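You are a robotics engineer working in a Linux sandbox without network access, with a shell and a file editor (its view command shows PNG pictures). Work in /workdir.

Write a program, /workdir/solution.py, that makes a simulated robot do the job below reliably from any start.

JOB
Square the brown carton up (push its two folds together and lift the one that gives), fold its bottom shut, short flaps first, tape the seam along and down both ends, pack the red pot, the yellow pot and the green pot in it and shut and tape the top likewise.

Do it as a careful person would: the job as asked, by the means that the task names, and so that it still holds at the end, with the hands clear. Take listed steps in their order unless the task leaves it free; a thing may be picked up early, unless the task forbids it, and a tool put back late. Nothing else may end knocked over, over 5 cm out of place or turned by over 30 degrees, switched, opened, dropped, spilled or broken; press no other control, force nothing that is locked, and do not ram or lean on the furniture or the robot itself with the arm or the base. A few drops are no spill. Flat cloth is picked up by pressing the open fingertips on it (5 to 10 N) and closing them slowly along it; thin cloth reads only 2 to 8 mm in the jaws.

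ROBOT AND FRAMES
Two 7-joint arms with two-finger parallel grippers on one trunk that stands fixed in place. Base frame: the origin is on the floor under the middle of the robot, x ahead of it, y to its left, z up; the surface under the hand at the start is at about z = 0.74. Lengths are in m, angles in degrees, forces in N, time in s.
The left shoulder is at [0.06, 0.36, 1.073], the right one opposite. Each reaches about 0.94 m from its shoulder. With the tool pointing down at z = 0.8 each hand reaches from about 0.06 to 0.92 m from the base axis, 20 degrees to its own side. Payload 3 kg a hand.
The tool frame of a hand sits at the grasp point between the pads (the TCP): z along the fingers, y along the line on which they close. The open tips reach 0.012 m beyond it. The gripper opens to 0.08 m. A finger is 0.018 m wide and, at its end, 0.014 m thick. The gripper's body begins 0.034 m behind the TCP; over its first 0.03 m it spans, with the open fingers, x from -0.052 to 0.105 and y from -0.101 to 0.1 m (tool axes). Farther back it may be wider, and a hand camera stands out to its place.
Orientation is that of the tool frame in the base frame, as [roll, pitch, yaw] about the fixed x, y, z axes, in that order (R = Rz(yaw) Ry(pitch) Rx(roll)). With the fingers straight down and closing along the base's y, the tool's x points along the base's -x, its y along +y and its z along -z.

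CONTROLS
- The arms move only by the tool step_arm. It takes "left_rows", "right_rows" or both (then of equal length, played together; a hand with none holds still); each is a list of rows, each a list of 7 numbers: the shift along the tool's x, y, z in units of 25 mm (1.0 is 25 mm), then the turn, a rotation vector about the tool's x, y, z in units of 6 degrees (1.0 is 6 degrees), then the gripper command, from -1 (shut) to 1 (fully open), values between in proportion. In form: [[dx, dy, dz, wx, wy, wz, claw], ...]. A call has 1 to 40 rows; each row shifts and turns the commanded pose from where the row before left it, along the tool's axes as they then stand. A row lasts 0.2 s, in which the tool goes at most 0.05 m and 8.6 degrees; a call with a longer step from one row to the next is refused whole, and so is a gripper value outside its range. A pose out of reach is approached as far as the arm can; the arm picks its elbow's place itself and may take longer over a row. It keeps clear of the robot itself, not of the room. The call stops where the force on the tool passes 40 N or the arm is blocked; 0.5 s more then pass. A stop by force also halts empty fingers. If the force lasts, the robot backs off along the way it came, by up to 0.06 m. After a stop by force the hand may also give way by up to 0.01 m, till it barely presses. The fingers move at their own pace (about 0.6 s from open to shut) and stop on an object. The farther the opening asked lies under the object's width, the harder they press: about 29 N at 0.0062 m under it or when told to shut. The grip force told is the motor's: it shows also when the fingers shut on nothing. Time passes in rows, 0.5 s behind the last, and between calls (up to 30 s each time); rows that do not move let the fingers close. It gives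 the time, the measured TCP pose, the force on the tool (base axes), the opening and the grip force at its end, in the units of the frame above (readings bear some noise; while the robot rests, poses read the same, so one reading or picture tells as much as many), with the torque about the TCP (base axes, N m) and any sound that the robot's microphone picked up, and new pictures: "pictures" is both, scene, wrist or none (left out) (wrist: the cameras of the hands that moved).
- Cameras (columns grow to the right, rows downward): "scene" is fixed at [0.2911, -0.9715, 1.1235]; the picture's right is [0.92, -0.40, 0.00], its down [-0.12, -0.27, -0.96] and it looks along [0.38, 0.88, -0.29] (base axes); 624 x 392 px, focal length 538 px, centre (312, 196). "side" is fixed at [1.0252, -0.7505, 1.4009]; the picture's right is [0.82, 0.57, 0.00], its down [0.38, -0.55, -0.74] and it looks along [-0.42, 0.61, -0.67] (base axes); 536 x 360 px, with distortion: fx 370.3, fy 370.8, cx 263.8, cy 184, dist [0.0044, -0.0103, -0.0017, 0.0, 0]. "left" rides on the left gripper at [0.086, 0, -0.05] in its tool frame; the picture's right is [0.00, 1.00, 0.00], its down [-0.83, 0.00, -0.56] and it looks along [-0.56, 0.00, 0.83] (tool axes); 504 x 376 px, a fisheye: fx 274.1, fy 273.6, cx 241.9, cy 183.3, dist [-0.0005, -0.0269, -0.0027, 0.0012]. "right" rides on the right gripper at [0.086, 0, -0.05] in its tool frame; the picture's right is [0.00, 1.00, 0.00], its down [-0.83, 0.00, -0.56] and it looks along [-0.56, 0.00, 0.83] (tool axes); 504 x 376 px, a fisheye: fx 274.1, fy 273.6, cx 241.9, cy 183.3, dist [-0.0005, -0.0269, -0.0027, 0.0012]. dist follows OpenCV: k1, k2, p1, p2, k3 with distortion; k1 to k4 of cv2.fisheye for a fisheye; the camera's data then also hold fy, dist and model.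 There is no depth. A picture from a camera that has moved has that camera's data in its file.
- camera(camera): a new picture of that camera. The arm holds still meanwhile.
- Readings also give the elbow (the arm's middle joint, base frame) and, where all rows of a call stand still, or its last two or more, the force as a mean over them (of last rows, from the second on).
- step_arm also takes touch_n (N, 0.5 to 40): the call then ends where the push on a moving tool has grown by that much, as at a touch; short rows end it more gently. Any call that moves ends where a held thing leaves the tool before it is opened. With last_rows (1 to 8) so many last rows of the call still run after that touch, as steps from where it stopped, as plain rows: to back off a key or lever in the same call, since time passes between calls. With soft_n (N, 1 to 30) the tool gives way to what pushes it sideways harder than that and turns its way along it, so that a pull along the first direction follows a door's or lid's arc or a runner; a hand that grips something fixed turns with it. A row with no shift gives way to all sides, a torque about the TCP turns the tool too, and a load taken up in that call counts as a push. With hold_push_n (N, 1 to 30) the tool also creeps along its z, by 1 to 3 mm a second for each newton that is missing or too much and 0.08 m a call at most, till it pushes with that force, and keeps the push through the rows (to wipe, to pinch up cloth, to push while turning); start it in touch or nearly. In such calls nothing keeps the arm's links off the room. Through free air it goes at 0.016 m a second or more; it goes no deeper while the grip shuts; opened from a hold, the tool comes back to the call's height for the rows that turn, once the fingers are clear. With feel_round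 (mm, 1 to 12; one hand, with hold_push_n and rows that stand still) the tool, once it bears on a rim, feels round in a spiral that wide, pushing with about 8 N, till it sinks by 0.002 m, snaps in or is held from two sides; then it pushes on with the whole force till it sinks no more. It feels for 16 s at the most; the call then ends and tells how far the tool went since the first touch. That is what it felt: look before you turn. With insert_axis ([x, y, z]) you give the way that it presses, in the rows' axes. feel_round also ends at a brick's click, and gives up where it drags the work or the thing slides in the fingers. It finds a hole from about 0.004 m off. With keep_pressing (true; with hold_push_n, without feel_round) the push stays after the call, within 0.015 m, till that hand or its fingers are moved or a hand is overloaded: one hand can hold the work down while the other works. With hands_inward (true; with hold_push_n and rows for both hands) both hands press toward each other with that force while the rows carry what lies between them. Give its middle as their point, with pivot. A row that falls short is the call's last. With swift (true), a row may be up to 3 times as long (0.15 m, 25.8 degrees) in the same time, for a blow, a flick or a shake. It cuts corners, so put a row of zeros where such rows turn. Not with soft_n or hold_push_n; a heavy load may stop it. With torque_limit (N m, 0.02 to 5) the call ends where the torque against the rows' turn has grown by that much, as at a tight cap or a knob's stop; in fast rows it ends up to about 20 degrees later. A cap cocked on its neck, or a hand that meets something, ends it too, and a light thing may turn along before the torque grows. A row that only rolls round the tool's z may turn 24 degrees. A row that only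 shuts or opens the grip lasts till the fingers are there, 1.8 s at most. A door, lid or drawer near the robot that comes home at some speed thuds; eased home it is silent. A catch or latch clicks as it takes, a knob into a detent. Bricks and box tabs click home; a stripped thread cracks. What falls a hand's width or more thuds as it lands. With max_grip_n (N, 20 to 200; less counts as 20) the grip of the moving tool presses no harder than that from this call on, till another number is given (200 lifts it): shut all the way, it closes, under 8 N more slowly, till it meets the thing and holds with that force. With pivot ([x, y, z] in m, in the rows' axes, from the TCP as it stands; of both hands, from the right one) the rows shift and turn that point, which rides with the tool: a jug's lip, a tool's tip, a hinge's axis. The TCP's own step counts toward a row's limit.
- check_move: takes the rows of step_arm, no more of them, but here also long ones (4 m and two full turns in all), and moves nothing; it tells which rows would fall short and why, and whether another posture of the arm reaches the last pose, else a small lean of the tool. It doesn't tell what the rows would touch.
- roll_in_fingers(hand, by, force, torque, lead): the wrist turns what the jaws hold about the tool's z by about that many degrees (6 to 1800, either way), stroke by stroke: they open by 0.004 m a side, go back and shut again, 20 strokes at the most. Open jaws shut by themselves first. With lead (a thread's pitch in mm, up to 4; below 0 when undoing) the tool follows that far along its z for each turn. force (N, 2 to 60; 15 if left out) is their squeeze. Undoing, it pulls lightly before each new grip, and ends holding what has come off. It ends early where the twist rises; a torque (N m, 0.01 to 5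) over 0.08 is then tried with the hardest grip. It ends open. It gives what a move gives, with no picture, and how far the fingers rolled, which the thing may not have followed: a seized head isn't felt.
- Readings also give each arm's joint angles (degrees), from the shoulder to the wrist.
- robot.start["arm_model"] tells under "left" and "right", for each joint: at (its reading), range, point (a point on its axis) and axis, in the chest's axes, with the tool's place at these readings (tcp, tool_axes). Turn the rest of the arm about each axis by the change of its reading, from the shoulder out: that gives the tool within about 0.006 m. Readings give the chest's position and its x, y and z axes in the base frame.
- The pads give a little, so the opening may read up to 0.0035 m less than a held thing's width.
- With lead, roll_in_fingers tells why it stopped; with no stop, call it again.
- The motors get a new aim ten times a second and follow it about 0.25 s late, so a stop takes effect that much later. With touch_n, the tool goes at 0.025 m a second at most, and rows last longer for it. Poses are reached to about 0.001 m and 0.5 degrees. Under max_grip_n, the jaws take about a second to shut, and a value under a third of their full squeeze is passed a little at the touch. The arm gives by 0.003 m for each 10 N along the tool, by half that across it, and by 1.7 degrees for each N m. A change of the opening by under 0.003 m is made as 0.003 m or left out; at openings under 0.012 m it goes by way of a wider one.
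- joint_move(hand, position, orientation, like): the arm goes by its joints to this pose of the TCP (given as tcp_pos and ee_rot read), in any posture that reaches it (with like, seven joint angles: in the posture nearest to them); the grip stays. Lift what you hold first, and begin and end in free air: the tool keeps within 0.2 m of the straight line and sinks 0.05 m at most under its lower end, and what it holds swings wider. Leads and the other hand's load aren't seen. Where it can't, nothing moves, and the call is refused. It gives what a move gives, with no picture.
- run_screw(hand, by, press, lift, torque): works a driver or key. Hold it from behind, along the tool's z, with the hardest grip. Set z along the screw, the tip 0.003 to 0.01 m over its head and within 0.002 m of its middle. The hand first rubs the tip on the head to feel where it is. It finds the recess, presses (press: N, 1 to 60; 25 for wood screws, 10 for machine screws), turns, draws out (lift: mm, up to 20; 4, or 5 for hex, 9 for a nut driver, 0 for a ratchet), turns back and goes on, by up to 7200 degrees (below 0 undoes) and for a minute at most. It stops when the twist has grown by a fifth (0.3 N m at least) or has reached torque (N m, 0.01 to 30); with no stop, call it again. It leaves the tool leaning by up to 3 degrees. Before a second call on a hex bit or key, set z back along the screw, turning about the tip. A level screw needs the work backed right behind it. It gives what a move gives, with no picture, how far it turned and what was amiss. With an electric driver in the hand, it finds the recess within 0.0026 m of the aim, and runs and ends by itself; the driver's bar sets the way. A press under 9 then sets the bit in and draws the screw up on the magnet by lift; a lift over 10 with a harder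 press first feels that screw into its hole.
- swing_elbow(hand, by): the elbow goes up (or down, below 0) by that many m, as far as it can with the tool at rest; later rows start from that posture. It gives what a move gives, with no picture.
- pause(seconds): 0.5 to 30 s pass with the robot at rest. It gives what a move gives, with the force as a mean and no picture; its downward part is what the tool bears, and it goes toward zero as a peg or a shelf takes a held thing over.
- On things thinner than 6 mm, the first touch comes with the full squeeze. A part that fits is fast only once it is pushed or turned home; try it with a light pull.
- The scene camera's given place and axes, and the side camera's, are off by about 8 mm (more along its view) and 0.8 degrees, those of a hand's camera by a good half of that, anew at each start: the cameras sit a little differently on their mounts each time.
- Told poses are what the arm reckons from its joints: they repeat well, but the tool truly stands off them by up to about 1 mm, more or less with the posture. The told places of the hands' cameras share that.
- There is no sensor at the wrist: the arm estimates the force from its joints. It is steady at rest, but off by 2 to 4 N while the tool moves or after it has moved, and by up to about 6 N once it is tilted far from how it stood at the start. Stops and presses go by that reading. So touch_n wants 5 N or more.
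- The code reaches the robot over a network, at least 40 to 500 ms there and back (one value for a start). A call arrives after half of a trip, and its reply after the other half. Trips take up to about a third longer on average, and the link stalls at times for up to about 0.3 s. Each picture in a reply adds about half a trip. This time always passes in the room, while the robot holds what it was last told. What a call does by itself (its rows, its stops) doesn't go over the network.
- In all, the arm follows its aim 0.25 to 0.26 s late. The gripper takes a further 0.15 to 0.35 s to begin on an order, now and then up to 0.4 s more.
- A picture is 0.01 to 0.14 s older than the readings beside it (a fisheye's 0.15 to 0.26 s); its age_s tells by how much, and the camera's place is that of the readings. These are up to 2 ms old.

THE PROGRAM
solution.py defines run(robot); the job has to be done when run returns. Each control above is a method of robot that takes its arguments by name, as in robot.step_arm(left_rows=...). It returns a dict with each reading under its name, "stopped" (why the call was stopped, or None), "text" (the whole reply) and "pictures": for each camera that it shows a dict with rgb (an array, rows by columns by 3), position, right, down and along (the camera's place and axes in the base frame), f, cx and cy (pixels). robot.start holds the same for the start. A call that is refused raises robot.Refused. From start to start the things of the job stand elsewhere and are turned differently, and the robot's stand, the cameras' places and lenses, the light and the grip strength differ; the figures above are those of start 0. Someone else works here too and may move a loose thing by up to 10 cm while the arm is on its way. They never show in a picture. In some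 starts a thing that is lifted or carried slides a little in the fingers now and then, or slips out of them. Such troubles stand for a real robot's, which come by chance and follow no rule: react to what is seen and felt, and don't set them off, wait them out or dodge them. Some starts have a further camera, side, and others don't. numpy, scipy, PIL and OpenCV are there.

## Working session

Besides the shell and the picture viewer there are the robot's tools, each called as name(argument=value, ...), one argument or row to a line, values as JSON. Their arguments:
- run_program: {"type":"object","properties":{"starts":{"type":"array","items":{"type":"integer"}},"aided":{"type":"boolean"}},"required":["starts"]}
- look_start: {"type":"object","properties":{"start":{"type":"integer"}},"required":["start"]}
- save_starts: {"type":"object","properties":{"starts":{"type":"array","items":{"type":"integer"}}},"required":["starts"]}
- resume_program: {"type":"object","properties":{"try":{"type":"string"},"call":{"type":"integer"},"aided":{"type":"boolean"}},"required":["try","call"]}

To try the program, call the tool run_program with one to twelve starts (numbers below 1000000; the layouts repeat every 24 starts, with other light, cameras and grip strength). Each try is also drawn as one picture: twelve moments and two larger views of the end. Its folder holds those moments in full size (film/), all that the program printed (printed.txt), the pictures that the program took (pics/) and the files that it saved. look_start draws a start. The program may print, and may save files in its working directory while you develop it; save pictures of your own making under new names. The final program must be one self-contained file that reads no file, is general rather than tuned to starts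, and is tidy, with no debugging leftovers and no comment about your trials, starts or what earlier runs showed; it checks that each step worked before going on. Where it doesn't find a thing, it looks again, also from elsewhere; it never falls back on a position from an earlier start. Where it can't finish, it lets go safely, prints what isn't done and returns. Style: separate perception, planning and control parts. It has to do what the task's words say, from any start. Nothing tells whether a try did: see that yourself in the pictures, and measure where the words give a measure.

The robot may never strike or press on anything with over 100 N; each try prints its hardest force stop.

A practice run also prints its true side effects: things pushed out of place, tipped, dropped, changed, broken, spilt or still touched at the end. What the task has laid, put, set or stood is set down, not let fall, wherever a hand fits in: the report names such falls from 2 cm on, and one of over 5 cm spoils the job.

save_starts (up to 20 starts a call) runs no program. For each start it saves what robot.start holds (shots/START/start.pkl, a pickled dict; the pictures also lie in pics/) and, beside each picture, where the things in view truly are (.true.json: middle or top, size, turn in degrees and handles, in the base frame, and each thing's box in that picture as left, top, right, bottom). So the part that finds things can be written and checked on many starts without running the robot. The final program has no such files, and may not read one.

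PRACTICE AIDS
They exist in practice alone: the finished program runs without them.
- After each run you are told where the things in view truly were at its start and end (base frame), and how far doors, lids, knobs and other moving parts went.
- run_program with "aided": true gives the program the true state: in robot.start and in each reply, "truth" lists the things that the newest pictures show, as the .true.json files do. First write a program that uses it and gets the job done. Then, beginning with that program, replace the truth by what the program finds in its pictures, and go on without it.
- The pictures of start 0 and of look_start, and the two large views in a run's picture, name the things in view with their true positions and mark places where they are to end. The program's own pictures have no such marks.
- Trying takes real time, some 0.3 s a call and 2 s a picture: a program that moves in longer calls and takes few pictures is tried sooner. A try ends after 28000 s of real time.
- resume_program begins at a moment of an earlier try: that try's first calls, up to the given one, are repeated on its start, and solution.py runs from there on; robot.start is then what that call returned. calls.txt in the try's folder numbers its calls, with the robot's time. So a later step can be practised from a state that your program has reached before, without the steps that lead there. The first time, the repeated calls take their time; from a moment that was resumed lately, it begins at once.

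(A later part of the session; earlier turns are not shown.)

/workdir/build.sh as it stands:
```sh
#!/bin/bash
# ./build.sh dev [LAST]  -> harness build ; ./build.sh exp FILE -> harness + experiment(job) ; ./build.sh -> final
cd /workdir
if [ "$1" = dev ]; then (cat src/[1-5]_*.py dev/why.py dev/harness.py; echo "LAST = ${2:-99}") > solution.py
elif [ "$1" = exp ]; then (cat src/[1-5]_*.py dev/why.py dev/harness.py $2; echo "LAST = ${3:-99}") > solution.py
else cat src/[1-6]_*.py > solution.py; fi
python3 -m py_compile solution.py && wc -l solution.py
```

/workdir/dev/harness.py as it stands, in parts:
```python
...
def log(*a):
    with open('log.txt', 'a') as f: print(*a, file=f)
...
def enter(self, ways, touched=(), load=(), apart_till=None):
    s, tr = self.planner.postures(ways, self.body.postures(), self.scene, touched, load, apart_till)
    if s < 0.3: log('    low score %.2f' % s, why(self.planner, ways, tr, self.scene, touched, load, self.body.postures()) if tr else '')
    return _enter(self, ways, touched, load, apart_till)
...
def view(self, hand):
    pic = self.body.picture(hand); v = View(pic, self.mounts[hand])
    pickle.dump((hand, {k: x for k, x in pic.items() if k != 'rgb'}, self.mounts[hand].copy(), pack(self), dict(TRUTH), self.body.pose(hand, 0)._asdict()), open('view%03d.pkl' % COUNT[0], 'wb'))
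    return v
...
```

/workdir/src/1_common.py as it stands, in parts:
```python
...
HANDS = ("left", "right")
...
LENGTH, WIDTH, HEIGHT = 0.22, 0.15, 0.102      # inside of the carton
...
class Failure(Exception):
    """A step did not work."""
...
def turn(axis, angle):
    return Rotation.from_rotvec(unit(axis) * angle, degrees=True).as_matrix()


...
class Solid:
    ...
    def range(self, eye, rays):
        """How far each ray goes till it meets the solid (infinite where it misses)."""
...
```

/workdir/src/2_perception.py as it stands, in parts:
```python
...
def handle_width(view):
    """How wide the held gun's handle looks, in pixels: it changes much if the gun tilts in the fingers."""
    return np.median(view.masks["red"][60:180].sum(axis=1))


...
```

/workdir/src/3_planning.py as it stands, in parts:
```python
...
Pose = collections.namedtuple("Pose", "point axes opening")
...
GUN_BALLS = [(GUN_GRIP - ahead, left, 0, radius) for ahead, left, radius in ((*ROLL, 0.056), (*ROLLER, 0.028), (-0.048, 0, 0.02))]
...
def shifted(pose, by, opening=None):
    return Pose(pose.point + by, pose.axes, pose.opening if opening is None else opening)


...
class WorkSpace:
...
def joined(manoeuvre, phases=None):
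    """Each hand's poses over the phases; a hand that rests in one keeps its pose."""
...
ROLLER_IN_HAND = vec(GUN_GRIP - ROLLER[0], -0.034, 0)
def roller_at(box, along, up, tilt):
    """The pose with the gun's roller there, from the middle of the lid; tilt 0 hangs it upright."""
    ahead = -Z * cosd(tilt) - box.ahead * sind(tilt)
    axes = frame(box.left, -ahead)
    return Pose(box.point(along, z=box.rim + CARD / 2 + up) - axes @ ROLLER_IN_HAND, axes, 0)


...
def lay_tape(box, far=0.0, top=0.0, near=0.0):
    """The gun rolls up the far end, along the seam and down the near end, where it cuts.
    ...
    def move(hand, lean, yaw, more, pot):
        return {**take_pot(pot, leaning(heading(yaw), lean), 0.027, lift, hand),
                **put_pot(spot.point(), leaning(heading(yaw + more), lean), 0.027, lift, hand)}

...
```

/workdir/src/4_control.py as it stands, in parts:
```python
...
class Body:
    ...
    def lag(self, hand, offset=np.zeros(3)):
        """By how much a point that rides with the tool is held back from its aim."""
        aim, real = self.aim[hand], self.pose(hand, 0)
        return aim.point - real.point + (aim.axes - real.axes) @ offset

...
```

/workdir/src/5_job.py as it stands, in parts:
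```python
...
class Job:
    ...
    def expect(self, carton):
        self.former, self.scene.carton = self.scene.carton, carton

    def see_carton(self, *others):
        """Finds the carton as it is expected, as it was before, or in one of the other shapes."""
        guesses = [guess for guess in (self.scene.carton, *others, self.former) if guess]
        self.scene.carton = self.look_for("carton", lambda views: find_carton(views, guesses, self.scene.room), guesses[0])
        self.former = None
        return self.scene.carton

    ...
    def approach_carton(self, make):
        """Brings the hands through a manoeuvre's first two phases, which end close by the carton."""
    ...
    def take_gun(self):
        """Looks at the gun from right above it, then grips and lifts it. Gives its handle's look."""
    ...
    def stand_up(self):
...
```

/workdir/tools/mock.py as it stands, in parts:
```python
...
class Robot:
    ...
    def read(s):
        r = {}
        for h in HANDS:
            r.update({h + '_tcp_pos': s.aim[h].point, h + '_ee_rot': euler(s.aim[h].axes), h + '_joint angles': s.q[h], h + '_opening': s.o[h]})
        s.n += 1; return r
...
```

```bash
cd /workdir && sed -n 270,512p src/5_job.py; cat src/6_run.py; cat dev/harness.py
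```

```text
                return True
            except Failure as failure:
                print(f"{failure}.".capitalize())
        return False

    # ---- the steps ----

    def survey(self):
        """Finds the room and the things, and learns the cameras' mounts from views all round."""
        views = []
        for forward in (0.0, 0.08, -0.08):
            self.body.move(overview(forward), 0.04)
            views += [self.view(hand) for hand in HANDS]
            room = find_room(views)
            self.scene = Scene(room, find_carton(views, [Tube(room.edge + 0.2, (room.left + room.right) / 2 + 0.1, -90)],
                                                 room, 0.28, 60, 0.75), find_gun(views, room))
            if self.scene.carton and self.scene.gun:
                break
        else:
            raise Failure("the flat carton or the tape gun is not to be seen")
        self.place = work_place(self.scene)
        for hand, side, ahead in (("left", 1, -0.15), ("right", -1, 0.28)):
            target = self.scene.carton.point(ahead)
            target[0] = min(target[0], 0.7)
            toward = yaw_of(self.planner.arms[hand].pivots[0] - target)
            for aside, tilt, distance in ((-75, 30, 0.38), (75, 34, 0.34), (0, 22, 0.3)):
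                views += self.view_from(hand, views_of(target, toward + side * aside, tilt, distance))
            self.stand_off(hand)
        self.scene, _ = calibrate(views, self.scene, list(self.mounts.values()))
        self.scene.room = find_room(views)
        self.scene.pots = {colour: pot for colour in POTS if (pot := find_pot(views, colour, self.scene))}
        self.scene, agreement = calibrate(views, self.scene, list(self.mounts.values()))
        if agreement < 0.88:
            raise Failure("the pictures do not agree with each other")
        self.place = work_place(self.scene)

    def clear_pots(self):
        """Puts aside the pots that stand where the carton is to be worked on."""
        space = WorkSpace(opening_place(self.scene, self.place), self.place)
        for _ in range(8):
            for colour in POTS:
                self.see_pot(colour)
            if not next(parkings(self.scene, space), None):
                return
            for colour, spot in itertools.islice(parkings(self.scene, space), 8):
                if make := self.planner.choose(parking_moves(self.scene, colour, spot), colour, self.body.postures(), self.scene):
                    self.move_pot(colour, make, spot)
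                    break
            else:
                raise Failure("the pots cannot be put aside")
        raise Failure("the pots stay in the way")

    def place_flat(self):
        """Slides the flat carton to where both hands have room at its folds."""
        for _ in range(5):
            flat, goal = self.see_carton(), opening_place(self.scene, self.place)
            if apart(flat.point(), goal.point()) < 0.012 and abs(flat.yaw - goal.yaw) < 4:
                return
            plan = self.approach_carton(lambda carton: drag(carton, goal))
            self.body.move(plan["press"], 0.004)
            self.body.move(plan["slide"], 0.01, 3)
            self.body.move(plan["off"])
            self.expect(goal)
        raise Failure("the flat carton does not slide into place")

    def square_up(self):
        plan = self.approach_carton(square_up)
        self.body.move(plan["lift"], 0.005)
        self.body.move(plan["ease"], 0.012, rest=0)
        self.body.move(plan["straddle"])
        self.body.move(plan["raise"], 0.008, 3)
        self.body.move(plan["release"], 0.005, rest=0)
        self.body.move(plan["aside"], rest=0)
        self.body.move(plan["bend"], 0.008, 3)
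        self.body.move(plan["back"], 0.008, rest=0)
        self.body.move(plan["off"])
        self.expect(replace(self.scene.carton, skew=75))
        if self.see_carton(replace(self.scene.carton, skew=40)).skew < 62:
            raise Failure("the carton did not open")

    def stand_up(self):
        if isinstance(self.scene.carton, Tube):
            self.stand_off("left")
            plan = self.approach_carton(lambda tube: stand_up(tube, self.place))
            self.body.grip("right", 0)
            self.expect(replace(self.place, skew=self.scene.carton.skew))
            self.body.move(plan["swing"], 0.03, 6, rest=0)
            self.body.move(plan["set"], 0.008)
            self.body.grip("right", 0.03)
            self.body.move(plan["off"])
        if isinstance(self.see_carton(), Tube):
            raise Failure("the carton does not stand")

    def fold_short_flaps(self):
        plan = self.approach_carton(fold_short_flaps)
        self.body.move(plan["fold"], 0.007)
        self.body.move(plan["bend"], 0.007)
        self.body.move(plan["off"], 0.015)
        self.expect(replace(self.scene.carton, skew=88, short_flaps=(92, 92)))
        if min(self.see_carton().short_flaps) < 70:
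            raise Failure("a short flap sprang back")

    def fold_long_flaps(self):
        plan = self.approach_carton(fold_long_flaps)
        self.body.move(plan["fold"], 0.008, 4)
        self.body.move(plan["off"], 0.02)
        self.expect(replace(self.scene.carton, skew=90, long_flaps=(45, 45)))
        if min(self.see_carton().long_flaps) < 30:
            raise Failure("a long flap sprang back")

    def feel(self, way_for, inward, wanted, out=0.0):
        """Presses the roller on a face till it is held back by `wanted`. Gives how far out the face lay.

        The arm gives way to that push, and so does a weak grip, which the gun then prises open.
        """
        opening = self.body.opening("right")
        for _ in range(9):
            self.body.move(way_for(out), 0.004)
            prised = max(0, self.body.opening("right") - opening - 0.00022)
            excess = self.body.lag("right", ROLLER_IN_HAND) @ inward + 8 * prised - wanted
            if abs(excess) < 0.0013 + 4 * prised:
                return out
            out += np.clip(1.2 * excess, -0.0035, 0.0035)
        raise Failure("the roller does not meet the carton")

    def stick_tape(self, box):
        """Presses the tape's end on the far wall, and dabs it on if it is not heard to unroll."""
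        self.body.sounds = ""
        far = self.feel(lambda out: lay_tape(box, out)["far"], -box.ahead, 0.0068)
        plan = lay_tape(box, far)
        for pace in (0.02, 0.04, 0.04):
            if "rip" not in self.body.sounds:
                self.body.move(plan["back"], 0.01)
                self.body.move(plan["dab"], pace)
                self.body.move(plan["far"])
        if "rip" not in self.body.sounds:
            raise Failure("the tape does not stick")
        return far

    def cut_tape(self, poses):
        """Tilts the gun onto its blade till the tape is heard to part."""
        self.body.sounds = ""
        for pose in poses:
            if "snap" not in self.body.sounds:
                self.body.move({"right": [pose]}, 0.004, 3)

    def lay_tape(self):
        """The left hand holds the flaps, then the box, while the right one draws the gun over it."""
        hold = self.approach_carton(hold_flaps)
        self.body.move(hold["press"], 0.004)
        self.expect(replace(self.scene.carton, long_flaps=(90, 90)))
        box = self.scene.carton
        handle = self.take_gun()
        self.enter(joined(lay_tape(box)), ["carton"], GUN_BALLS, apart_till=14)
        self.check_gun_straight(handle)
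        self.body.move(lay_tape(box)["ready"], 0.02)
        far = self.stick_tape(box)
        self.body.move(lay_tape(box, far)["rise"], 0.005, rest=0)
        top = self.feel(lambda out: lay_tape(box, far, out)["top"], -Z, 0.006)
        plan = lay_tape(box, far, top)
        self.body.move(plan["begin"], 0.005)
        self.body.move(hold["off"], rest=0)
        self.body.move(plan["seam"], 0.015)
        hold = hold_box(box)
        self.enter(joined(hold), ["carton"])
        self.body.move(hold["near"], rest=0)
        self.body.move(hold["press"], 0.005)
        self.body.move(plan["round"], 0.005, 6)
        near = self.feel(lambda out: lay_tape(box, far, top, out)["near"], box.ahead, 0.005, 0.005)
        plan = lay_tape(box, far, top, near)
        self.body.move(plan["down"], 0.005)
        self.cut_tape(plan["cut"]["right"])
        self.body.move(plan["off"], 0.012)
        self.body.move(hold["off"])
        self.put_gun_back()

    def tape(self):
        if not self.see_tape():
            self.lay_tape()
            if not self.see_tape():
                raise Failure("the tape does not run along the seam and down both ends")
        if self.gun_home:
            self.take_gun()
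            self.put_gun_back()

    def turn_over(self):
        plan = self.approach_carton(turn_over)
        self.body.move(plan["clamp"], 0.005)
        self.body.move(plan["lift"], 0.015)
        self.body.move(plan["turn"], 0.015, 6)
        self.body.move(plan["set"], 0.01)
        self.body.move(plan["off"], 0.015)
        box = self.scene.carton
        self.scene.carton = Box(box.x, box.y, box.yaw, closed_below=True)
        self.see_carton()

    def spread_long_flaps(self):
        plan = self.approach_carton(spread_long_flaps)
        self.body.move(plan["bend"], 0.01)
        self.body.move(plan["off"], 0.02)
        self.expect(replace(self.scene.carton, long_flaps=(-53, -53)))
        if max(self.see_carton().long_flaps) > -42:
            raise Failure("a long flap does not stay open")

    def fetching_move(self, colour, scene, least):
        return self.planner.choose(fetching_moves(scene.carton, len(self.packed)), colour, self.body.postures(), scene, least)

    def bring_to_box(self, colour):
        """Moves a pot to a spot from which it can be taken the way the box needs."""
        for spot in spots_by_box(self.scene, colour)[:10]:
            if self.fetching_move(colour, replace(self.scene, pots={**self.scene.pots, colour: spot}), 0.25):
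                if make := self.planner.choose(parking_moves(self.scene, colour, spot), colour, self.body.postures(), self.scene):
                    return self.move_pot(colour, make, spot)
        raise Failure(f"the {colour} pot cannot be reached")

    def pack(self, colour):
        for _ in range(3):
            self.see_pot(colour)
            if make := self.fetching_move(colour, self.scene, 0.12):
                break
            self.bring_to_box(colour)
        else:
            raise Failure(f"the {colour} pot cannot be reached")
        self.enter(make_room(self.place))
        hand, _ = self.take_pot(colour, make)
        plan = packing_move(self.scene.carton, len(self.packed))
        self.enter(joined(plan), ["carton"], POT_BALLS)
        self.check_held(hand)
        self.set_down(hand, plan)
        if not pot_in_box([self.view(hand)], colour, self.scene.carton):
            raise Failure(f"the {colour} pot is not in the box")
        self.packed.append(colour)

    def steps(self):
        def shutting(end):
            return [(f"fold the short {end} flaps", self.fold_short_flaps),
                    (f"fold the long {end} flaps", self.fold_long_flaps), (f"tape the {end}", self.tape)]
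        return [("find the things", self.survey), ("put the pots aside", self.clear_pots),
                ("lay the carton ready", self.place_flat), ("square the carton up", self.square_up),
                ("stand it on end", self.stand_up), *shutting("bottom"), ("turn it over", self.turn_over),
                ("open its top", self.spread_long_flaps),
                *[(f"pack the {colour} pot", functools.partial(self.pack, colour)) for colour in POTS],
                *shutting("top")]


def run(robot):
    job = Job(robot)
    steps = job.steps()
    for number, (_, step) in enumerate(steps):
        if not job.attempt(step):
            print("Not done: " + ", ".join(name for name, _ in steps[number:]) + ".")
            return
    print("The pots are packed, and the carton is taped at its bottom and its top.")


# ---------------- DEV HARNESS ----------------
import sys, pickle, glob, time, traceback, os
np.set_printoptions(precision=4, suppress=True, linewidth=200)
LOG = []
def log(*a):
    with open('log.txt', 'a') as f: print(*a, file=f)
def fmt(t):
    if t is None: return 'None'
    return type(t).__name__[0] + '(' + ' '.join(('%.4f' if k in 'xy' else '%.1f') % v if np.isscalar(v) else '/'.join('%.0f' % a for a in v) for k, v in vars(t).items()) + ')'
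TRUTH = {}; COUNT = [0]; JOB = []
_call = Body.call
def call(self, name, **a):
    COUNT[0] += 1
    try: r = _call(self, name, **a)
    except Failure as f:
        if isinstance(f, Refusal): COUNT[0] -= 1
        log('  #%d FAIL %s %s' % (COUNT[0], name, str(f)[:130]), *(['REFUSED', a['hand'], {h: q.round().tolist() for h, q in self.postures().items()}, np.round(a['like']).tolist(), np.round(a['position'], 3).tolist()] if name == 'joint_move' else [])); raise
    for t in r.get('truth') or []:
        o = TRUTH.get(t['name']); TRUTH[t['name']] = t
        if name == 'camera' and JOB and ('pot' in t['name'] or 'gun' in t['name']):
            j = JOB[0]; hand = next((h for h, n in j.held.items() if t['name'] == ('red tape gun' if n == 'gun' else n + ' pot')), None)
            if hand:
                P = self.pose(hand, 0); open('log.txt', 'a').write(' INHAND %s %s tilt %s' % (t['name'][:6], ((vec(*t['centre']) - P.point) @ P.axes * 1000).round(), t.get('tilt')))
            elif o and apart(o['centre'], t['centre']) > 0.004: open('log.txt', 'a').write(' MOVED %s %s->%s tilt %s' % (t['name'][:6], o['centre'], t['centre'], t.get('tilt')))
    if name != 'camera':
        hs = [h for h in HANDS if h + '_rows' in a or a.get('hand') == h]
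        import inspect
        fr = next((f for f in inspect.stack()[1:] if f.frame.f_locals.get('self').__class__ is Job), None)
        src = (fr.code_context[0].strip().replace('self.body.', '')[:44] if fr else '')
        if name == 'joint_move' and np.abs(self.postures()[hs[0]] - a['like']).max() < 10 or 'way[:1]' in src: return r
        log(' #%d %.0fs %s' % (COUNT[0], r['clock'], src.replace('move(plan', '').replace('move(', '')), *['%s lag%s F%s o%.1f' % (h[0], ' '.join('%.1f' % v for v in self.lag(h) * 1000).join('[]'), ' '.join('%.0f' % v for v in r[h + '_wrist_force']).join('[]'), self.opening(h) * 1000) for h in hs],
            ('roller%s' % (self.lag('right', ROLLER_IN_HAND) * 1000).round(1)) if JOB and JOB[0].held.get('right') == 'gun' else '', r.get('heard', ''), 'G%.0f' % r[hs[0] + '_finger_force'] if 'grip(' in src else '', *(['q', self.postures()[hs[0]].round(), 'dq%.0f' % np.abs(self.postures()[hs[0]] - a['like']).max()] if name == 'joint_move' else []))
    else: open('log.txt', 'a').write(' #%d cam %s' % (COUNT[0], a['camera'][0]))
    return r
Body.call = call
def truth_text():
    T = TRUTH; c = T.get('brown carton'); o = ''
    if c: o += ' front %s yaw %s tilt %s' % (c['centre'], c['yaw'], c['tilt'])
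    for end in ('top', 'bottom'):
        k = ['brown carton %s %s flap' % (w, end) for w in ('front', 'back')]
        if all(x in T for x in k):
            m = (vec(*T[k[0]]['pivot']) + vec(*T[k[1]]['pivot'])) / 2
            if m[2] > 0.83: o += ' M %s' % m
    return o + ' ' + ' '.join(sorted(''.join(w[0] for w in n.split()[2:4]) + '=%.0f' % t['now'] for n, t in T.items() if 'now' in t and abs(t['now']) > 2 and 'left wall' not in n and 'back wall' not in n))
def spy(name, show):
    f = globals()[name]
    def g(*a, **k):
        r = f(*a, **k); log('    ' + name, show(r, *a)); return r
    globals()[name] = g
spy('find_carton', lambda r, *a: fmt(r) + ' |' + truth_text())
spy('find_pot', lambda r, v, c, *a: c + ' ' + fmt(r) + ' | %s' % TRUTH.get(c + ' pot', {}).get('centre'))
spy('find_gun', lambda r, *a: fmt(r) + ' | %s %s' % (TRUTH.get('red tape gun', {}).get('handles'), TRUTH.get('red tape gun', {}).get('yaw')))
_ov = overlap
def overlap(*a):
    r = _ov(*a); open('log.txt', 'a').write(' ov%.2f' % r); return r
spy('calibrate', lambda r, *a: '%.3f %s' % (r[1], [(m * 1000).round(1) for m in a[2]]))
_enter = Job.enter
def enter(self, ways, touched=(), load=(), apart_till=None):
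    s, tr = self.planner.postures(ways, self.body.postures(), self.scene, touched, load, apart_till)
    if s < 0.3: log('    low score %.2f' % s, why(self.planner, ways, tr, self.scene, touched, load, self.body.postures()) if tr else '')
    return _enter(self, ways, touched, load, apart_till)
Job.enter = enter
_view = Job.view
def view(self, hand):
    pic = self.body.picture(hand); v = View(pic, self.mounts[hand])
    pickle.dump((hand, {k: x for k, x in pic.items() if k != 'rgb'}, self.mounts[hand].copy(), pack(self), dict(TRUTH), self.body.pose(hand, 0)._asdict()), open('view%03d.pkl' % COUNT[0], 'wb'))
    return v
Job.view = view
def flat_(o):
    if isinstance(o, (Thing, Room, Scene)): return ('@', type(o).__name__, {k: flat_(v) for k, v in vars(o).items()})
    if isinstance(o, Pose): return ('@', 'Pose', o._asdict())
    if isinstance(o, dict): return {k: flat_(v) for k, v in o.items()}
    if isinstance(o, tuple): return tuple(flat_(v) for v in o)
    return o
def unflat(o):
    if isinstance(o, tuple) and len(o) == 3 and isinstance(o[0], str) and o[0] == '@': return globals()[o[1]](**{k: unflat(v) for k, v in o[2].items()})
    if isinstance(o, dict): return {k: unflat(v) for k, v in o.items()}
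    if isinstance(o, tuple): return tuple(unflat(v) for v in o)
    return o
def pack(job): return flat_({**{k: v for k, v in vars(job).items() if k not in ('body', 'planner')}, 'aim': job.body.aim})
_print = print
def print(*a, **k):
    if not k and sys.exc_info()[1] is not None and isinstance(sys.exc_info()[1], Failure): log('!! TROUBLE', str(sys.exc_info()[1])[:150]); a = [str(a[0])[:90]]
    _print(*a, **k)
spy('handle_width', lambda r, *a: r)
spy('taped', lambda r, *a: '%.2f' % r)
spy('pot_in_box', lambda r, v, c, box: '%s %s' % (r, [(k, ((vec(*TRUTH[k + ' pot']['centre']) - box.point()) @ turn(Z, box.yaw) * 1000).round(), TRUTH[k + ' pot'].get('tilt')) for k in JOB[0].packed + [c]]))
def run(robot):
    first = 0
    if robot.start['clock'] > 0:
        for f in sorted(glob.glob('/workdir/runs/%s/state*.pkl' % globals().get('FROM', '*')), reverse=True):
            k, n, clock, pos, st, start = pickle.load(open(f, 'rb'))
            if 'FORCE' in globals():
                if FORCE in f: break
            elif -1 < robot.start['clock'] - clock < 12 and np.abs(pos - np.r_[robot.start['left_tcp_pos'], robot.start['right_tcp_pos']]).max() < 0.0006: break
        else: raise SystemExit('no state')
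        robot.start.update({k: v for k, v in start.items() if k not in robot.start})
        job = Job(robot); st = unflat(st); job.body.aim = st.pop('aim'); st.pop('carried', 0); vars(job).update(st); first = k; COUNT[0] = n
    else: job = Job(robot)
    JOB.append(job); start = {k: robot.start[k] for k in ('arm_model', 'chest axes', 'chest position')}
    if 'experiment' in globals() and not experiment(job): return
    for k, (name, step) in enumerate(job.steps()):
        if k < first: continue
        if k > LAST: break
        r = job.body.readings
        pickle.dump((k, COUNT[0], r['clock'], np.r_[r['left_tcp_pos'], r['right_tcp_pos']], pack(job), start), open('state%02d.pkl' % k, 'wb'))
        log('== %d %s call %d' % (k, name, COUNT[0]))
        try:
            if not job.attempt(step): log('FAILED', k, name); print('FAILED', k, name); return
        except Exception:
            log(traceback.format_exc()); print(traceback.format_exc()[-150:]); return
    log('== done'); print('done', COUNT[0], 'calls')
```

```bash
cd /workdir && ls runs | tail -20; cat runs/065_start41/log.txt | cut -c1-260 | head -80; cat dev/x4.py
```

```text
063_start31
063_start32
063_start34
063_start35
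063_start36
063_start38
063_start39
063_start41
063_start42
064_start41
065_start41
066_start35
067_start35
068_start35
069_start35
070_start35
071_start42
072_start38
073_start38
074_start38
== 7 tape the bottom call 199
 #200 cam l #201 cam r ov0.97    find_carton B(0.6114 -0.0578 -23.1 88.3 0.0 44/43 92/92) | front [0.645, 0.011, 0.866] yaw 157.0 tilt 90 M [ 0.612  -0.0585  0.917 ] bb=43 fb=42 lb=89 rb=89 rw=87
 #202 cam l #203 cam r #206 cam l #207 cam r ov0.98 #208 302s creep(list(plan.values())[1]) l lag[-0.2 -0.1 0.1] F[-1 -1 -1] o70.0   
 #209 cam l #210 cam r ov0.98 #211 306s hold["press"], 0.004) l lag[-0.7 1.3 -8.3] F[-2 1 14] o68.2   
 #214 cam r ov0.97    find_gun T(0.5753 -0.5682 -3.4) | [[0.574, -0.568, 0.769]] -3.0
 #215 316s creep(plan["grip"]) r lag[0.2 -0.2 1.0] F[0 0 -0] o60.0   
 #216 cam r ov0.99 #217 319s grip(hand, 0) r lag[0.3 -0.6 0.7] F[0 1 -0] o22.0   G21
 INHAND red ta [-29.  17.  -1.] tilt 0 #218 cam r #219 321s ["lift"], 0.025) r lag[-0.3 -0.7 0.8] F[1 1 -3] o22.0 roller[-0.3 -0.8  1.6]  
    handle_width 149.0
 INHAND red ta [-30.  18.  -0.] tilt 2 #220 cam r    handle_width 154.0
 INHAND red ta [-30.  18.   1.] tilt 92 #224 cam r    handle_width 158.0
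 #225 330s lay_tape(box)["ready"], 0.02) r lag[-0.6 0.5 1.0] F[-1 -3 -6] o22.0 roller[-0.8  0.7  1.1]  
 #226 332s way_for(out), 0.004) r lag[-2.3 1.8 0.5] F[3 -5 -6] o22.2 roller[-5.6  3.2  1.2]  
 #227 333s ["back"], 0.01) r lag[-0.8 -0.1 0.6] F[-1 -3 -5] o22.0 roller[-0.8 -0.1  0.6]  
 #228 335s ["dab"], pace) r lag[-1.5 1.3 -0.3] F[2 -5 -6] o22.6 roller[-5.   2.9  0.4]  
 #229 336s ["far"]) r lag[-0.4 -0.2 0.4] F[1 -5 -6] o22.6 roller[-1.8  0.8  0.7]  
 #230 337s ["back"], 0.01) r lag[-0.5 0.3 0.5] F[-2 -3 -4] o22.0 roller[-0.5  0.4  0.5]  
 #231 338s ["dab"], pace) r lag[-1.4 1.1 0.6] F[3 -4 -5] o22.8 roller[-4.9  2.7  1.3]  
 #232 339s ["far"]) r lag[-1.1 0.4 0.4] F[-0 -3 -5] o22.6 roller[-2.3  1.3  0.7]  
 #233 340s ["back"], 0.01) r lag[-0.9 0.1 0.4] F[-1 -2 -5] o22.0 roller[-0.8  0.3  0.4]  
 #234 341s ["dab"], pace) r lag[-1.8 1.5 0.5] F[4 -4 -6] o23.0 roller[-4.   2.4  1. ]  
 #235 342s ["far"]) r lag[-0.8 0.5 0.8] F[2 -4 -5] o22.8 roller[-0.7  0.6  0.8]  
!! TROUBLE the tape does not stick
 #236 345s grip(hand, pose.opening) l lag[-0.9 2.2 -15.2] F[-1 -0 6] o79.4 roller[-0.9  0.6  0.9]  G0
 #237 348s {hand: [back, shifted(back, np.clip(1.0 l lag[-0.1 -0.2 0.1] F[-0 -2 -1] o79.8 roller[-0.2  0.3  0.6]  
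 #238 350s {hand: [back, shifted(back, np.clip(1.0 r lag[-0.9 0.0 0.6] F[-1 -4 -6] o22.0 roller[-0.4  0.2  0.5]  
 INHAND red ta [-34.  18.   2.] tilt 5 #241 cam r #242 358s ["lower"], 0.015) r lag[0.2 -0.5 -0.3] F[0 1 -3] o22.0 roller[ 0.3 -0.3 -0. ]  
 #243 360s settle(plan["set"]) r lag[0.6 -0.1 -1.2] F[1 1 -1] o22.0 roller[ 0.7  0.1 -2.5]  
 #244 362s grip(hand, plan["off"][hand][0].opening) r lag[0.3 -0.2 -0.5] F[1 1 1] o60.0 roller[ 0.4 -0.  -0.6]  G0
 #245 364s ["off"], 0.02) r lag[0.0 0.6 -0.5] F[1 1 -1] o60.0   
 #249 cam l #250 cam r ov0.96    find_carton B(0.6032 -0.0522 -22.4 88.1 0.0 90/89 92/92) | front [0.636, 0.017, 0.866] yaw 158.0 tilt 90 M [ 0.6035 -0.053   0.917 ] bb=53 fb=53 lb=89 rb=89 rw=87
 #251 cam l #252 cam r ov0.82    find_pot red T(0.5662 0.2152 0.0) | [0.566, 0.215, 0.76]
 #253 cam l #254 cam r ov0.76    find_pot yellow T(0.4762 0.2609 0.0) | [0.476, 0.259, 0.76]
 #255 cam l #256 cam r ov0.80    find_pot green T(0.7761 0.1400 0.0) | [0.776, 0.139, 0.76]
 #257 cam l #258 cam r ov0.96    find_carton B(0.6029 -0.0520 -22.4 88.4 0.0 90/88 92/92) | front [0.636, 0.017, 0.866] yaw 158.0 tilt 90 M [ 0.6035 -0.053   0.917 ] bb=53 fb=53 lb=89 rb=89 rw=87
 #259 cam l #260 cam r    taped 0.00
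 #263 cam l #264 cam r ov0.97 #265 378s creep(list(plan.values())[1]) l lag[0.1 -0.2 -0.2] F[2 -1 -1] o69.8   
 #266 cam l #267 cam r ov0.98 #268 382s hold["press"], 0.004) l lag[-0.6 0.7 -8.3] F[-2 -0 15] o68.2   
 #271 cam r ov0.97    find_gun T(0.5789 -0.5697 -3.5) | [[0.578, -0.568, 0.769]] -3.0
 #272 393s creep(plan["grip"]) r lag[0.5 0.1 0.2] F[2 1 1] o60.0   
 #273 cam r ov0.92 #274 395s grip(hand, 0) r lag[0.0 0.0 -0.4] F[1 2 2] o22.0   G21
 INHAND red ta [-30.  17.   0.] tilt 0 #275 cam r #276 398s ["lift"], 0.025) r lag[0.3 0.6 0.7] F[0 1 -5] o22.0 roller[0.2 0.1 1.4]  
    handle_width 145.0
 INHAND red ta [-30.  18.   2.] tilt 4 #277 cam r    handle_width 158.5
    low score 0.29 [r j5 m8@27, arms -0.065 /42]
 INHAND red ta [-29.  17.   3.] tilt 94 #281 cam r    handle_width 167.5
!! TROUBLE the tape gun has slid in the fingers
 #282 407s grip(hand, pose.opening) l lag[-1.7 1.6 -15.8] F[-2 0 6] o79.2 roller[ 0.4 -0.2 -0.4]  G0
 #283 409s {hand: [back, shifted(back, np.clip(1.0 l lag[0.4 -0.3 0.2] F[-0 -0 -1] o79.6 roller[ 0.2 -0.2 -0.3]  
 #284 411s {hand: [back, shifted(back, np.clip(1.0 r lag[-0.4 0.3 0.4] F[-0 -2 -4] o22.0 roller[-0.7 -0.   0.4]  
 INHAND red ta [-29.  18.   3.] tilt 5 #288 cam r #289 420s ["lower"], 0.015) r lag[-0.2 0.1 0.3] F[2 -1 -3] o22.0 roller[-0.2  0.2 -0.6]  
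 #290 422s settle(plan["set"]) r lag[-1.1 0.1 -0.6] F[0 1 -0] o22.0 roller[-1.1  0.2 -1.9]  
 #291 424s grip(hand, plan["off"][hand][0].opening) r lag[-0.8 -0.2 -0.4] F[1 1 -1] o60.0 roller[-0.8 -0.1 -0.2]  G0
 #292 426s ["off"], 0.02) r lag[-0.5 0.1 0.0] F[1 2 -1] o60.0   
 #296 cam l #297 cam r ov0.96    find_carton B(0.5980 -0.0493 -22.0 92.1 0.0 90/89 92/92) | front [0.635, 0.017, 0.866] yaw 157.0 tilt 90 M [ 0.603  -0.0525  0.917 ] bb=53 fb=53 lb=89 rb=89 rw=87
 #298 cam l #299 cam r ov0.82    find_pot red T(0.5658 0.2152 0.0) | [0.566, 0.215, 0.76]
 #300 cam l #301 cam r ov0.76    find_pot yellow T(0.4760 0.2613 0.0) | [0.476, 0.259, 0.76]
 #302 cam l #303 cam r ov0.81    find_pot green T(0.7759 0.1402 0.0) | [0.776, 0.139, 0.76]
 #304 cam l #305 cam r ov0.96    find_carton B(0.6020 -0.0510 -22.5 88.6 0.0 90/88 92/92) | front [0.635, 0.017, 0.866] yaw 157.0 tilt 90 M [ 0.603  -0.0525  0.917 ] bb=53 fb=53 lb=89 rb=89 rw=87
 #306 cam l #307 cam r    taped 0.00
 #310 cam l #311 cam r ov0.97 #312 440s creep(list(plan.values())[1]) l lag[-0.1 -0.0 -0.0] F[1 0 -1] o69.6   
 #313 cam l #314 cam r ov0.98 #315 444s hold["press"], 0.004) l lag[-0.7 0.2 -8.4] F[-1 0 16] o68.0   
 #318 cam r ov0.97    find_gun T(0.5800 -0.5692 -3.7) | [[0.579, -0.569, 0.769]] -4.0
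 #319 455s creep(plan["grip"]) r lag[0.5 0.2 0.4] F[0 -0 0] o60.0   
 #320 cam r ov0.98 #321 458s grip(hand, 0) r lag[0.3 0.2 0.1] F[-1 0 -1] o22.0   G21
 INHAND red ta [-29.  17.   0.] tilt 0 #322 cam r #323 460s ["lift"], 0.025) r lag[0.4 0.6 0.4] F[1 0 -5] o22.0 roller[0.4 0.3 1.5]  
    handle_width 148.0
 INHAND red ta [-29.  18.   3.] tilt 6 #324 cam r    handle_width 180.0
!! TROUBLE the tape gun has slid in the fingers
 #325 463s grip(hand, pose.opening) l lag[-1.2 0.9 -15.2] F[-1 0 9] o79.6 roller[ 0.2 -0.2  0.7]  G0
 #326 466s {hand: [back, shifted(back, np.clip(1.0 l lag[-0.2 -0.2 0.1] F[2 -1 0] o80.0 roller[ 0.1 -0.2  0.9]  
 INHAND red ta [-29.  17.   4.] tilt 6 #329 cam r #330 471s ["lower"], 0.015) r lag[-0.5 0.1 -0.5] F[1 -0 -1] o22.0 roller[-0.5 -0.2 -2.4]  
 #331 473s settle(plan["set"]) r lag[-0.5 0.1 -0.6] F[1 0 -2] o22.0 roller[-0.5 -0.2 -2.7]  
 #332 475s grip(hand, plan["off"][hand][0].opening) r lag[-0.5 -0.0 0.3] F[0 0 -0] o60.0 roller[-0.5 -0.3  0.2]  G0
 #333 477s ["off"], 0.02) r lag[-0.3 -0.2 -0.1] F[0 1 -0] o60.0   
 #337 cam l #338 cam r ov0.96    find_carton B(0.5995 -0.0496 -21.9 90.2 0.0 90/89 92/92) | front [0.635, 0.018, 0.866] yaw 158.0 tilt 90 M [ 0.6025 -0.0515  0.917 ] bb=53 fb=53 lb=89 rb=90 rw=87
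 #339 cam l #340 cam r ov0.81    find_pot red T(0.5656 0.2154 0.0) | [0.566, 0.215, 0.76]
 #341 cam l #342 cam r ov0.76    find_pot yellow T(0.4760 0.2612 0.0) | [0.476, 0.259, 0.76]
 #343 cam l #344 cam r ov0.81    find_pot green T(0.7762 0.1401 0.0) | [0.776, 0.139, 0.76]
 #345 cam l #346 cam r ov0.96    find_carton B(0.6015 -0.0504 -22.3 88.5 0.0 90/88 92/92) | front [0.635, 0.018, 0.866] yaw 158.0 tilt 90 M [ 0.6025 -0.0515  0.917 ] bb=53 fb=53 lb=89 rb=90 rw=87
FORCE = '063_start38/state07'
def experiment(job):
    b = job.body
    st = unflat(pickle.load(open('/workdir/runs/072_start38/view212.pkl', 'rb'))[3]); b.aim = st.pop('aim'); vars(job).update(st)
    box = job.scene.carton
    b.move({'right': [roller_at(box, 0.17, 0.09, 0)]})
    job.put_gun_back()
    job.stand_off('right')
    job.view_from('right', end_views(box)['right'])
```

```bash
cd /workdir && cat runs/074_start38/log.txt | cut -c1-220 | head -70; cat tools/plib.py; cat /tmp/g3.py
```

```text
 #161 cam l #162 cam r ov0.96    find_carton B(0.6181 -0.0582 -21.9 87.9 0.0 44/44 92/92) | front [0.651, 0.012, 0.866] yaw 158.0 tilt 90 M [ 0.619 -0.058  0.917] bb=44 fb=43 lb=89 rb=89 rw=87
 #165 cam l #166 cam r ov0.98 #167 298s creep(list(plan.values())[1]) l lag[-0.2 -0.2 -0.3] F[-2 -1 2] o70.0   
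 #168 cam l #169 cam r ov0.98 #170 302s  l lag[-0.2 1.4 -8.1] F[-4 1 21] o68.9   
 #173 cam r ov0.96    find_gun T(0.7336 -0.4758 -6.9) | [[0.732, -0.476, 0.769]] -7.0
 #174 313s creep(plan["grip"]) r lag[1.2 0.2 0.2] F[-0 0 0] o59.8   
 #175 cam r ov1.00 #176 316s grip(hand, 0) r lag[0.7 0.5 -0.2] F[-2 1 0] o22.0   G44
 INHAND red ta [-31.  17.   0.] tilt 0 #177 cam r #178 318s ["lift"], 0.025) r lag[0.8 -0.3 -0.5] F[-0 1 -4] o22.0 roller[ 0.7 -0.7  0.6]  
    handle_width 131.0
 INHAND red ta [-31.  18.   0.] tilt 0 #179 cam r    handle_width 130.0
  #179 FAIL joint_move the robot refused a move: it found no way there; nothing moved REFUSED right {'left': [10.0, 25.0, 31.0, 110.0, -17.0, 49.0, 28.0], 'right': [-4.0, 43.0, -8.0, 71.0, 6.0, 68.0, -5.0]} [-48.0, 41.0,
 #183 327s  r lag[0.2 -0.0 -0.5] F[0 1 -5] o22.0 roller[ 0.2  0.2 -0.5]  
 #184 329s  r lag[0.0 0.3 -0.0] F[0 0 -5] o22.0 roller[0.1 0.5 0. ]  
      ^ out 10.0 up -56 inward lag 0.15
 #185 331s  r lag[0.1 -0.0 -0.5] F[-1 -0 -7] o22.0 roller[-0.3  0.7 -0.4]  
      ^ out 0.0 up -56 inward lag 0.55
 #186 333s  r lag[-0.1 0.1 -0.2] F[1 -1 -7] o22.0 roller[-0.2 -0.  -0.2]  
      ^ out 0.0 up -40 inward lag 0.14
 #187 336s  r lag[-0.1 0.4 0.2] F[1 -0 -5] o22.0 roller[-0.4  0.4  0.3]  
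      ^ out 0.0 up -56 inward lag 0.56
 #188 337s  r lag[-0.7 0.2 -0.2] F[2 -1 -5] o22.0 roller[-1.5  0.6 -0. ]  
      ^ out -1.0 up -56 inward lag 1.58
 #189 339s  r lag[-0.2 0.0 -0.3] F[2 -0 -6] o22.0 roller[-1.3  0.5 -0.1]  
      ^ out -1.0 up -40 inward lag 1.35
 #190 341s  r lag[-0.5 0.0 -0.1] F[2 -0 -5] o22.0 roller[-1.6  0.5  0.1]  
      ^ out -1.0 up -56 inward lag 1.63
 #191 343s  r lag[-0.2 0.7 -0.6] F[3 -2 -6] o22.0 roller[-2.2  1.3 -0.2]  
      ^ out -2.0 up -56 inward lag 2.53
 #192 345s  r lag[-0.5 0.6 0.5] F[2 -1 -7] o22.0 roller[-2.1  1.4  0.8]  
      ^ out -2.0 up -40 inward lag 2.45
 #193 347s  r lag[-0.8 0.6 0.2] F[2 -0 -5] o22.0 roller[-2.2  1.1  0.5]  
      ^ out -2.0 up -56 inward lag 2.45
 #194 349s  r lag[-0.4 0.4 -0.3] F[4 -1 -6] o22.0 roller[-3.   1.2  0.2]  
      ^ out -3.0 up -56 inward lag 3.22
 #195 351s  r lag[-0.7 0.4 -0.0] F[2 -3 -6] o22.0 roller[-3.1  1.6  0.5] rip 
      ^ out -3.0 up -40 inward lag 3.48
 #196 353s  r lag[-0.2 0.5 -0.3] F[3 -2 -6] o22.0 roller[-2.1  1.3  0.1]  
      ^ out -2.0 up -40 inward lag 2.45
 #197 355s  r lag[-0.5 0.7 0.3] F[2 -1 -6] o22.0 roller[-1.8  1.3  0.6]  
      ^ out -2.0 up -26 inward lag 2.20
 #198 356s  r lag[-0.4 0.1 -0.2] F[1 -0 -7] o22.0 roller[-1.2  0.5 -0. ]  
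      ^ out -1.0 up -26 inward lag 1.27
 #199 358s  r lag[-0.7 0.3 -0.3] F[1 0 -7] o22.0 roller[-1.   0.4 -0.2]  
      ^ out -1.0 up -12 inward lag 1.03
 #200 360s  r lag[0.3 -0.0 -0.2] F[1 -0 -7] o22.0 roller[-0.  -0.  -0.1]  
      ^ out 0.0 up -12 inward lag 0.03
 #201 362s  r lag[0.5 0.4 -0.2] F[-0 0 -7] o22.0 roller[ 1.2 -0.1 -0.4]  
      ^ out 0.0 up 2 inward lag -1.19
import pickle, os, glob, json, sys, time
for f in sorted(glob.glob('/workdir/src/[1-5]_*.py')): exec(compile(open(f).read(), f, 'exec'))
from PIL import Image
np.set_printoptions(precision=4, suppress=True, linewidth=200)
def survey(n):
    d = pickle.load(open(f'/workdir/data/survey{n}.pkl', 'rb'))
    mounts = {h: np.zeros(6) for h in HANDS}
    return [View(p, mounts[h]) for h, p in d['views']], mounts, d
SURVEYS = [n for n in range(24) if os.path.exists(f'/workdir/data/survey{n}.pkl')]
def truths(T):
    o = {}
    if 'brown carton' in T: c = T['brown carton']; o['carton'] = Tube(*c['centre'][:2], c['yaw'])
    for k in POTS:
        if k + ' pot' in T: o[k] = Thing(*T[k + ' pot']['centre'][:2])
    if 'red tape gun' in T: g = T['red tape gun']; o['gun'] = Thing(*g['handles'][0][:2], g['yaw'])
    if 'leaflet' in T:
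        l = T['leaflet']; yaw = wrap(l['yaw'] + 90, 180); o['leaflet'] = Thing(*(vec(*l['centre']) - 0.0965 * heading(yaw))[:2], yaw)
    return o
def draw(view, solids, k=2, reach=3):
    im = np.clip(view.image * (150, 165, 170), 0, 255).astype(np.uint8); im = cv2.resize(im, None, fx=k, fy=k, interpolation=cv2.INTER_CUBIC)
    if solids:
        w, px, nr = outline_samples(view, solids)
        if len(px):
            sh, ok = find_edges(view, px, nr, reach)
            for p, o, s in zip(px, ok, sh): cv2.circle(im, tuple(((p + .5) * k * 4 - 2).round().astype(int)), 4, (0, 0, 255) if o and abs(s) < 1 else (255, 0, 255) if o else (0, 0, 0), -1, cv2.LINE_AA, 2)
    return im
def classes(view):
    im = np.zeros(view.image.shape, np.uint8)
    for k, c in dict(table=(60, 90, 160), card=(150, 110, 60), red=(255, 0, 0), yellow=(255, 255, 0), green=(0, 255, 0), orange=(255, 140, 0), white=(255, 255, 255)).items(): im[view.masks[k]] = c
    return im
def grid(ims, cols, f='/workdir/v/s.png', scale=1):
    ims = list(ims) + [0 * ims[0]] * (-len(ims) % cols)
    M = np.vstack([np.hstack(ims[i:i + cols]) for i in range(0, len(ims), cols)])
    if scale != 1: M = cv2.resize(M, None, fx=scale, fy=scale, interpolation=cv2.INTER_AREA)
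    Image.fromarray(M).save(f)
def scenes():
    out = {}
    for n, (r, c, g, p) in pickle.load(open('/workdir/data/scenes.pkl', 'rb')).items():
        out[n] = Scene(Room(r['edge'], r['left'], r['right'], Thing(**r['leaflet'])), Tube(**c), Thing(**g), {k: Thing(**v) for k, v in p.items()})
    return out
def why(P, ways, tr, sc, touched=(), load=(), now=None):
    paths = subdivide({h: w[0] for h, w in ways.items()}, ways, 0.04, 12); o = []
    names = {**{k: v for k, v in loose_solids(sc).items()}, 'fixed': fixed_solids(sc.room)}
    for h, t in tr.items():
        A = P.arms[h]; B = A.balls(t); m = np.minimum(t - A.low, A.high - t)
        r = [A.solve(q[None], p, 0) for q, p in zip(t, paths[h])]; miss = np.array([x[1][0] for x in r]); mob = np.array([x[2][0] for x in r])
        if m.min() < 11: o.append('%s j%d m%.0f@%d' % (h[0], m.min(0).argmin() + 1, m.min(), m.min(1).argmin()))
        if miss.max() > 7e-4: o.append('%s miss%.3f@%d' % (h[0], miss.max(), miss.argmax()))
        if mob.min() < 0.035: o.append('%s mob%.3f@%d' % (h[0], mob.min(), mob.argmin()))
        for k, v in names.items():
            if not (k in touched and k != 'carton'):
                g = Obstacles(v).gap(B[:, :, None, :])
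                if g.min() < 0.018: o.append('%s link%d-%s %.3f@%d' % (h[0], g.min(0).argmin(), k, g.min(), g.min(1).argmin()))
            if k not in touched and k != 'table':
                g = np.array([Obstacles(v).gap(hand_balls(*p, load)[:, None]) for p in paths[h]])
                if g.min() < 0.005: o.append('%s hand%d-%s %.3f@%d' % (h[0], g.min(0).argmin(), k, g.min(), g.min(1).argmin()))
    Bs = [P.arms[h].all_balls(tr[h] if h in tr else now[h][None], load if h in tr else ()) for h in HANDS]
    n = len(Arm.RADII); g = min(gap_between(Bs[0][:, :n], Bs[1]).min(), gap_between(Bs[0], Bs[1][:, :n]).min())
    if g < 0.018: o.append('arms %.3f' % g)
    return '[' + ', '.join(o) + ' /%d]' % len(next(iter(paths.values())))
import importlib
def unflat(o):
    if isinstance(o, tuple) and len(o) == 3 and isinstance(o[0], str) and o[0] == '@': return globals()[o[1]](**{k: unflat(v) for k, v in o[2].items()})
    if isinstance(o, dict): return {k: unflat(v) for k, v in o.items()}
    return o
def rv(run, n):
    """view n of a run -> view, job state, truth, pose"""
    d = glob.glob('/workdir/runs/%03d_*' % run)[0] if isinstance(run, int) else '/workdir/runs/%03d_start%d' % run
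    hand, pic, mount, st, T, pose = pickle.load(open(d + '/view%03d.pkl' % n, 'rb'))
    k = sorted(int(g[-7:-4]) for g in glob.glob(d + '/view*.pkl')).index(n)
    files = sorted((f for f in glob.glob(d + '/pics/*.png') if not os.path.basename(f).startswith('000_')), key=lambda f: int(os.path.basename(f).split('_')[0]))
    pic['rgb'] = np.array(Image.open(files[k - len(glob.glob(d + '/view*.pkl'))]).convert('RGB'))
    return View(pic, mount), unflat(st), T, Pose(**pose)
exec(open('/workdir/tools/plib.py').read())
def endview(run, n, side, k=4):
    v,st,T,p=rv(run,n); box=st['scene'].carton
    hs=np.arange(0.03,-0.11,-0.0005); ls=np.arange(-0.08,0.08,0.0005)
    P=np.array([[box.point(side*0.113+l*cosd(box.skew),l,box.rim+0.0015+h) if h<0 else box.point(side*(0.113-h)+l*cosd(box.skew),l,box.rim+0.003) for l in ls] for h in hs])
    im=v.sample(v.image,v.project(P)); im=np.clip(im/np.percentile(im[70:],90)*200,0,255).astype(np.uint8).copy()
    for h in range(0,101,10): cv2.line(im,(0,60+2*h),(25 if h%50 else 50,60+2*h),(255,255,255),1)
    return im
if __name__=='__main__':
    n=max(int(g[-7:-4]) for g in glob.glob('/workdir/runs/073*/view*.pkl'))
    grid([endview(73,n,1),endview((65,41),418,1),endview((65,41),413,-1)],3)
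```

```bash
cd /workdir && python3 - <<'EOF'
import re
p='src/5_job.py'; s=open(p).read()
old=s[s.index("    def square_up(self):"):s.index("    def stand_up(self):")]
new='''    def open_fold(self, plan):
        """Pushes the flat carton's folds together, lifts the right one and straddles it."""
        try:
            self.body.move(plan["start"], 0.003, rest=0)
            self.body.move(plan["lift"], 0.005)
        except Failure:
            way = self.scene.carton.ahead
            self.body.move({hand: [shifted(self.body.aim[hand], 0.02 * side * way)] for hand, side in zip(HANDS, (-1, 1))}, 0.004)
            raise
        self.body.move(plan["ease"], 0.012, rest=0)
        self.body.move(plan["straddle"])

    def square_up(self):
        if self.see_carton().skew >= 62:
            return
        plan = self.approach_carton(square_up)
        if "lift" in plan:
            self.open_fold(plan)
        self.expect(replace(self.scene.carton, skew=75))
        self.body.move(plan["raise"], 0.008, 3)
        self.body.move(plan["release"], 0.005, rest=0)
        self.body.move(plan["aside"], rest=0)
        for pose in plan["bend"]["right"]:
            self.body.move({"right": [pose]}, 0.005, 3, rest=0)
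            if self.body.lag("right")[2] < -0.014:
                break
        self.body.move(plan["back"], 0.008, rest=0)
        self.body.move(plan["off"])
        if self.see_carton().skew < 62:
            raise Failure("the carton did not open")

'''
s=s.replace(old,new)
open(p,'w').write(s)
EOF
cat runs/070_start35/log.txt | cut -c1-200 | tail -32; cat runs/071_start42/log.txt | cut -c1-200 | tail -32
```

```text
 #114 178s  r lag[-2.1 0.8 -9.7] F[1 -6 20] o80.1   
 #115 182s  r lag[-1.9 2.5 -10.3] F[-1 -8 20] o80.0   
 #116 cam l    a  front [0.633, -0.006, 0.742] yaw -90.0 tilt 0 rw=135 [0.633, -0.064, 0.798]
 #114 199s  l lag[-1.5 -7.8 0.5] F[1 15 2] o49.7 r lag[-0.6 6.7 -1.9] F[-0 -14 3] o50.0   
 #115 cam l    a  front [0.64, -0.104, 0.742] yaw -89.0 tilt 0 rw=23 [0.642, -0.284, 0.772] [0.639, -0.062, 0.775]
 #116 cam r    a  front [0.64, -0.104, 0.742] yaw -89.0 tilt 0 rw=23 [0.642, -0.284, 0.772] [0.639, -0.062, 0.775]
 #117 cam s front [0.64, -0.104, 0.742] yaw -89.0 tilt 0 rw=23 {'brown carton': [0.64, -0.104, 0.742], 'brown carton left wall': [0.639, -0.062, 0.775], 'brown carton right wall': [0.642, -0.284, 0.77
```

```bash
cd /workdir && cat > dev/x5.py <<'EOF'
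FROM = '063_*'
def experiment(job):
    b = job.body
    job.see_carton()
    hold = job.approach_carton(hold_flaps)
    b.move(hold["press"], 0.004)
    job.expect(replace(job.scene.carton, long_flaps=(90, 90)))
    box = job.scene.carton
    w0 = job.take_gun()
    job.enter(joined(lay_tape(box)), ["carton"], GUN_BALLS, apart_till=14)
    w = handle_width(job.view('right')); sag = math.log(w / w0) / 0.033
    log('   sag', sag)
    b.move(lay_tape(box)["ready"], 0.02)
    touch = LENGTH / 2 + 0.0155
    def at(out, up, lat, yaw=0):
        p = roller_at(box, touch + out, up, 0)
        c = p.point + p.axes @ ROLLER_IN_HAND + lat * box.left
        ax = turn(Z, yaw) @ p.axes
        return Pose(c - ax @ ROLLER_IN_HAND, ax, 0)
    def press(up, lat, out, yaw=0):
        b.sounds = ''
        b.move({'right': [at(out + 0.008, up, lat, yaw)]}, 0.01, rest=0)
        for k in range(4):
            b.move({'right': [at(out, up, lat, yaw)]}, 0.003)
            lag = b.lag('right', ROLLER_IN_HAND) @ -box.ahead
            if lag > 0.0042 or 'rip' in b.sounds: break
            out -= 0.0048 - lag
        log('      ^ up %.0f lat %.0f yaw %.0f out %.1f lag %.1f %s' % (up * 1000, lat * 1000, yaw, out * 1000, lag * 1000, b.sounds))
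        rip = 'rip' in b.sounds
        b.move({'right': [at(out + 0.008, up, lat, yaw)]}, 0.01, rest=0)
        return out, rip
    out = -0.003
    for lat in (0.016, 0.011, 0.007, 0.003, 0, -0.003, -0.007, -0.011, -0.016):
        out, rip = press(-0.05, lat, out)
        if rip: break
    job.view('right')
    for lat in (-0.04, -0.03, -0.022, -0.016, -0.011, -0.007, -0.003, 0):
        out, rip = press(-0.03, lat, out)
        if rip: break
    job.view('right')
EOF
./build.sh exp dev/x5.py
```

```text
2177 solution.py
```

```bash
cd /workdir && sed -i "s/FROM = '063_\*'/FROM = '063_start41'/" dev/x5.py && ./build.sh exp dev/x5.py
```

```text
2177 solution.py
```

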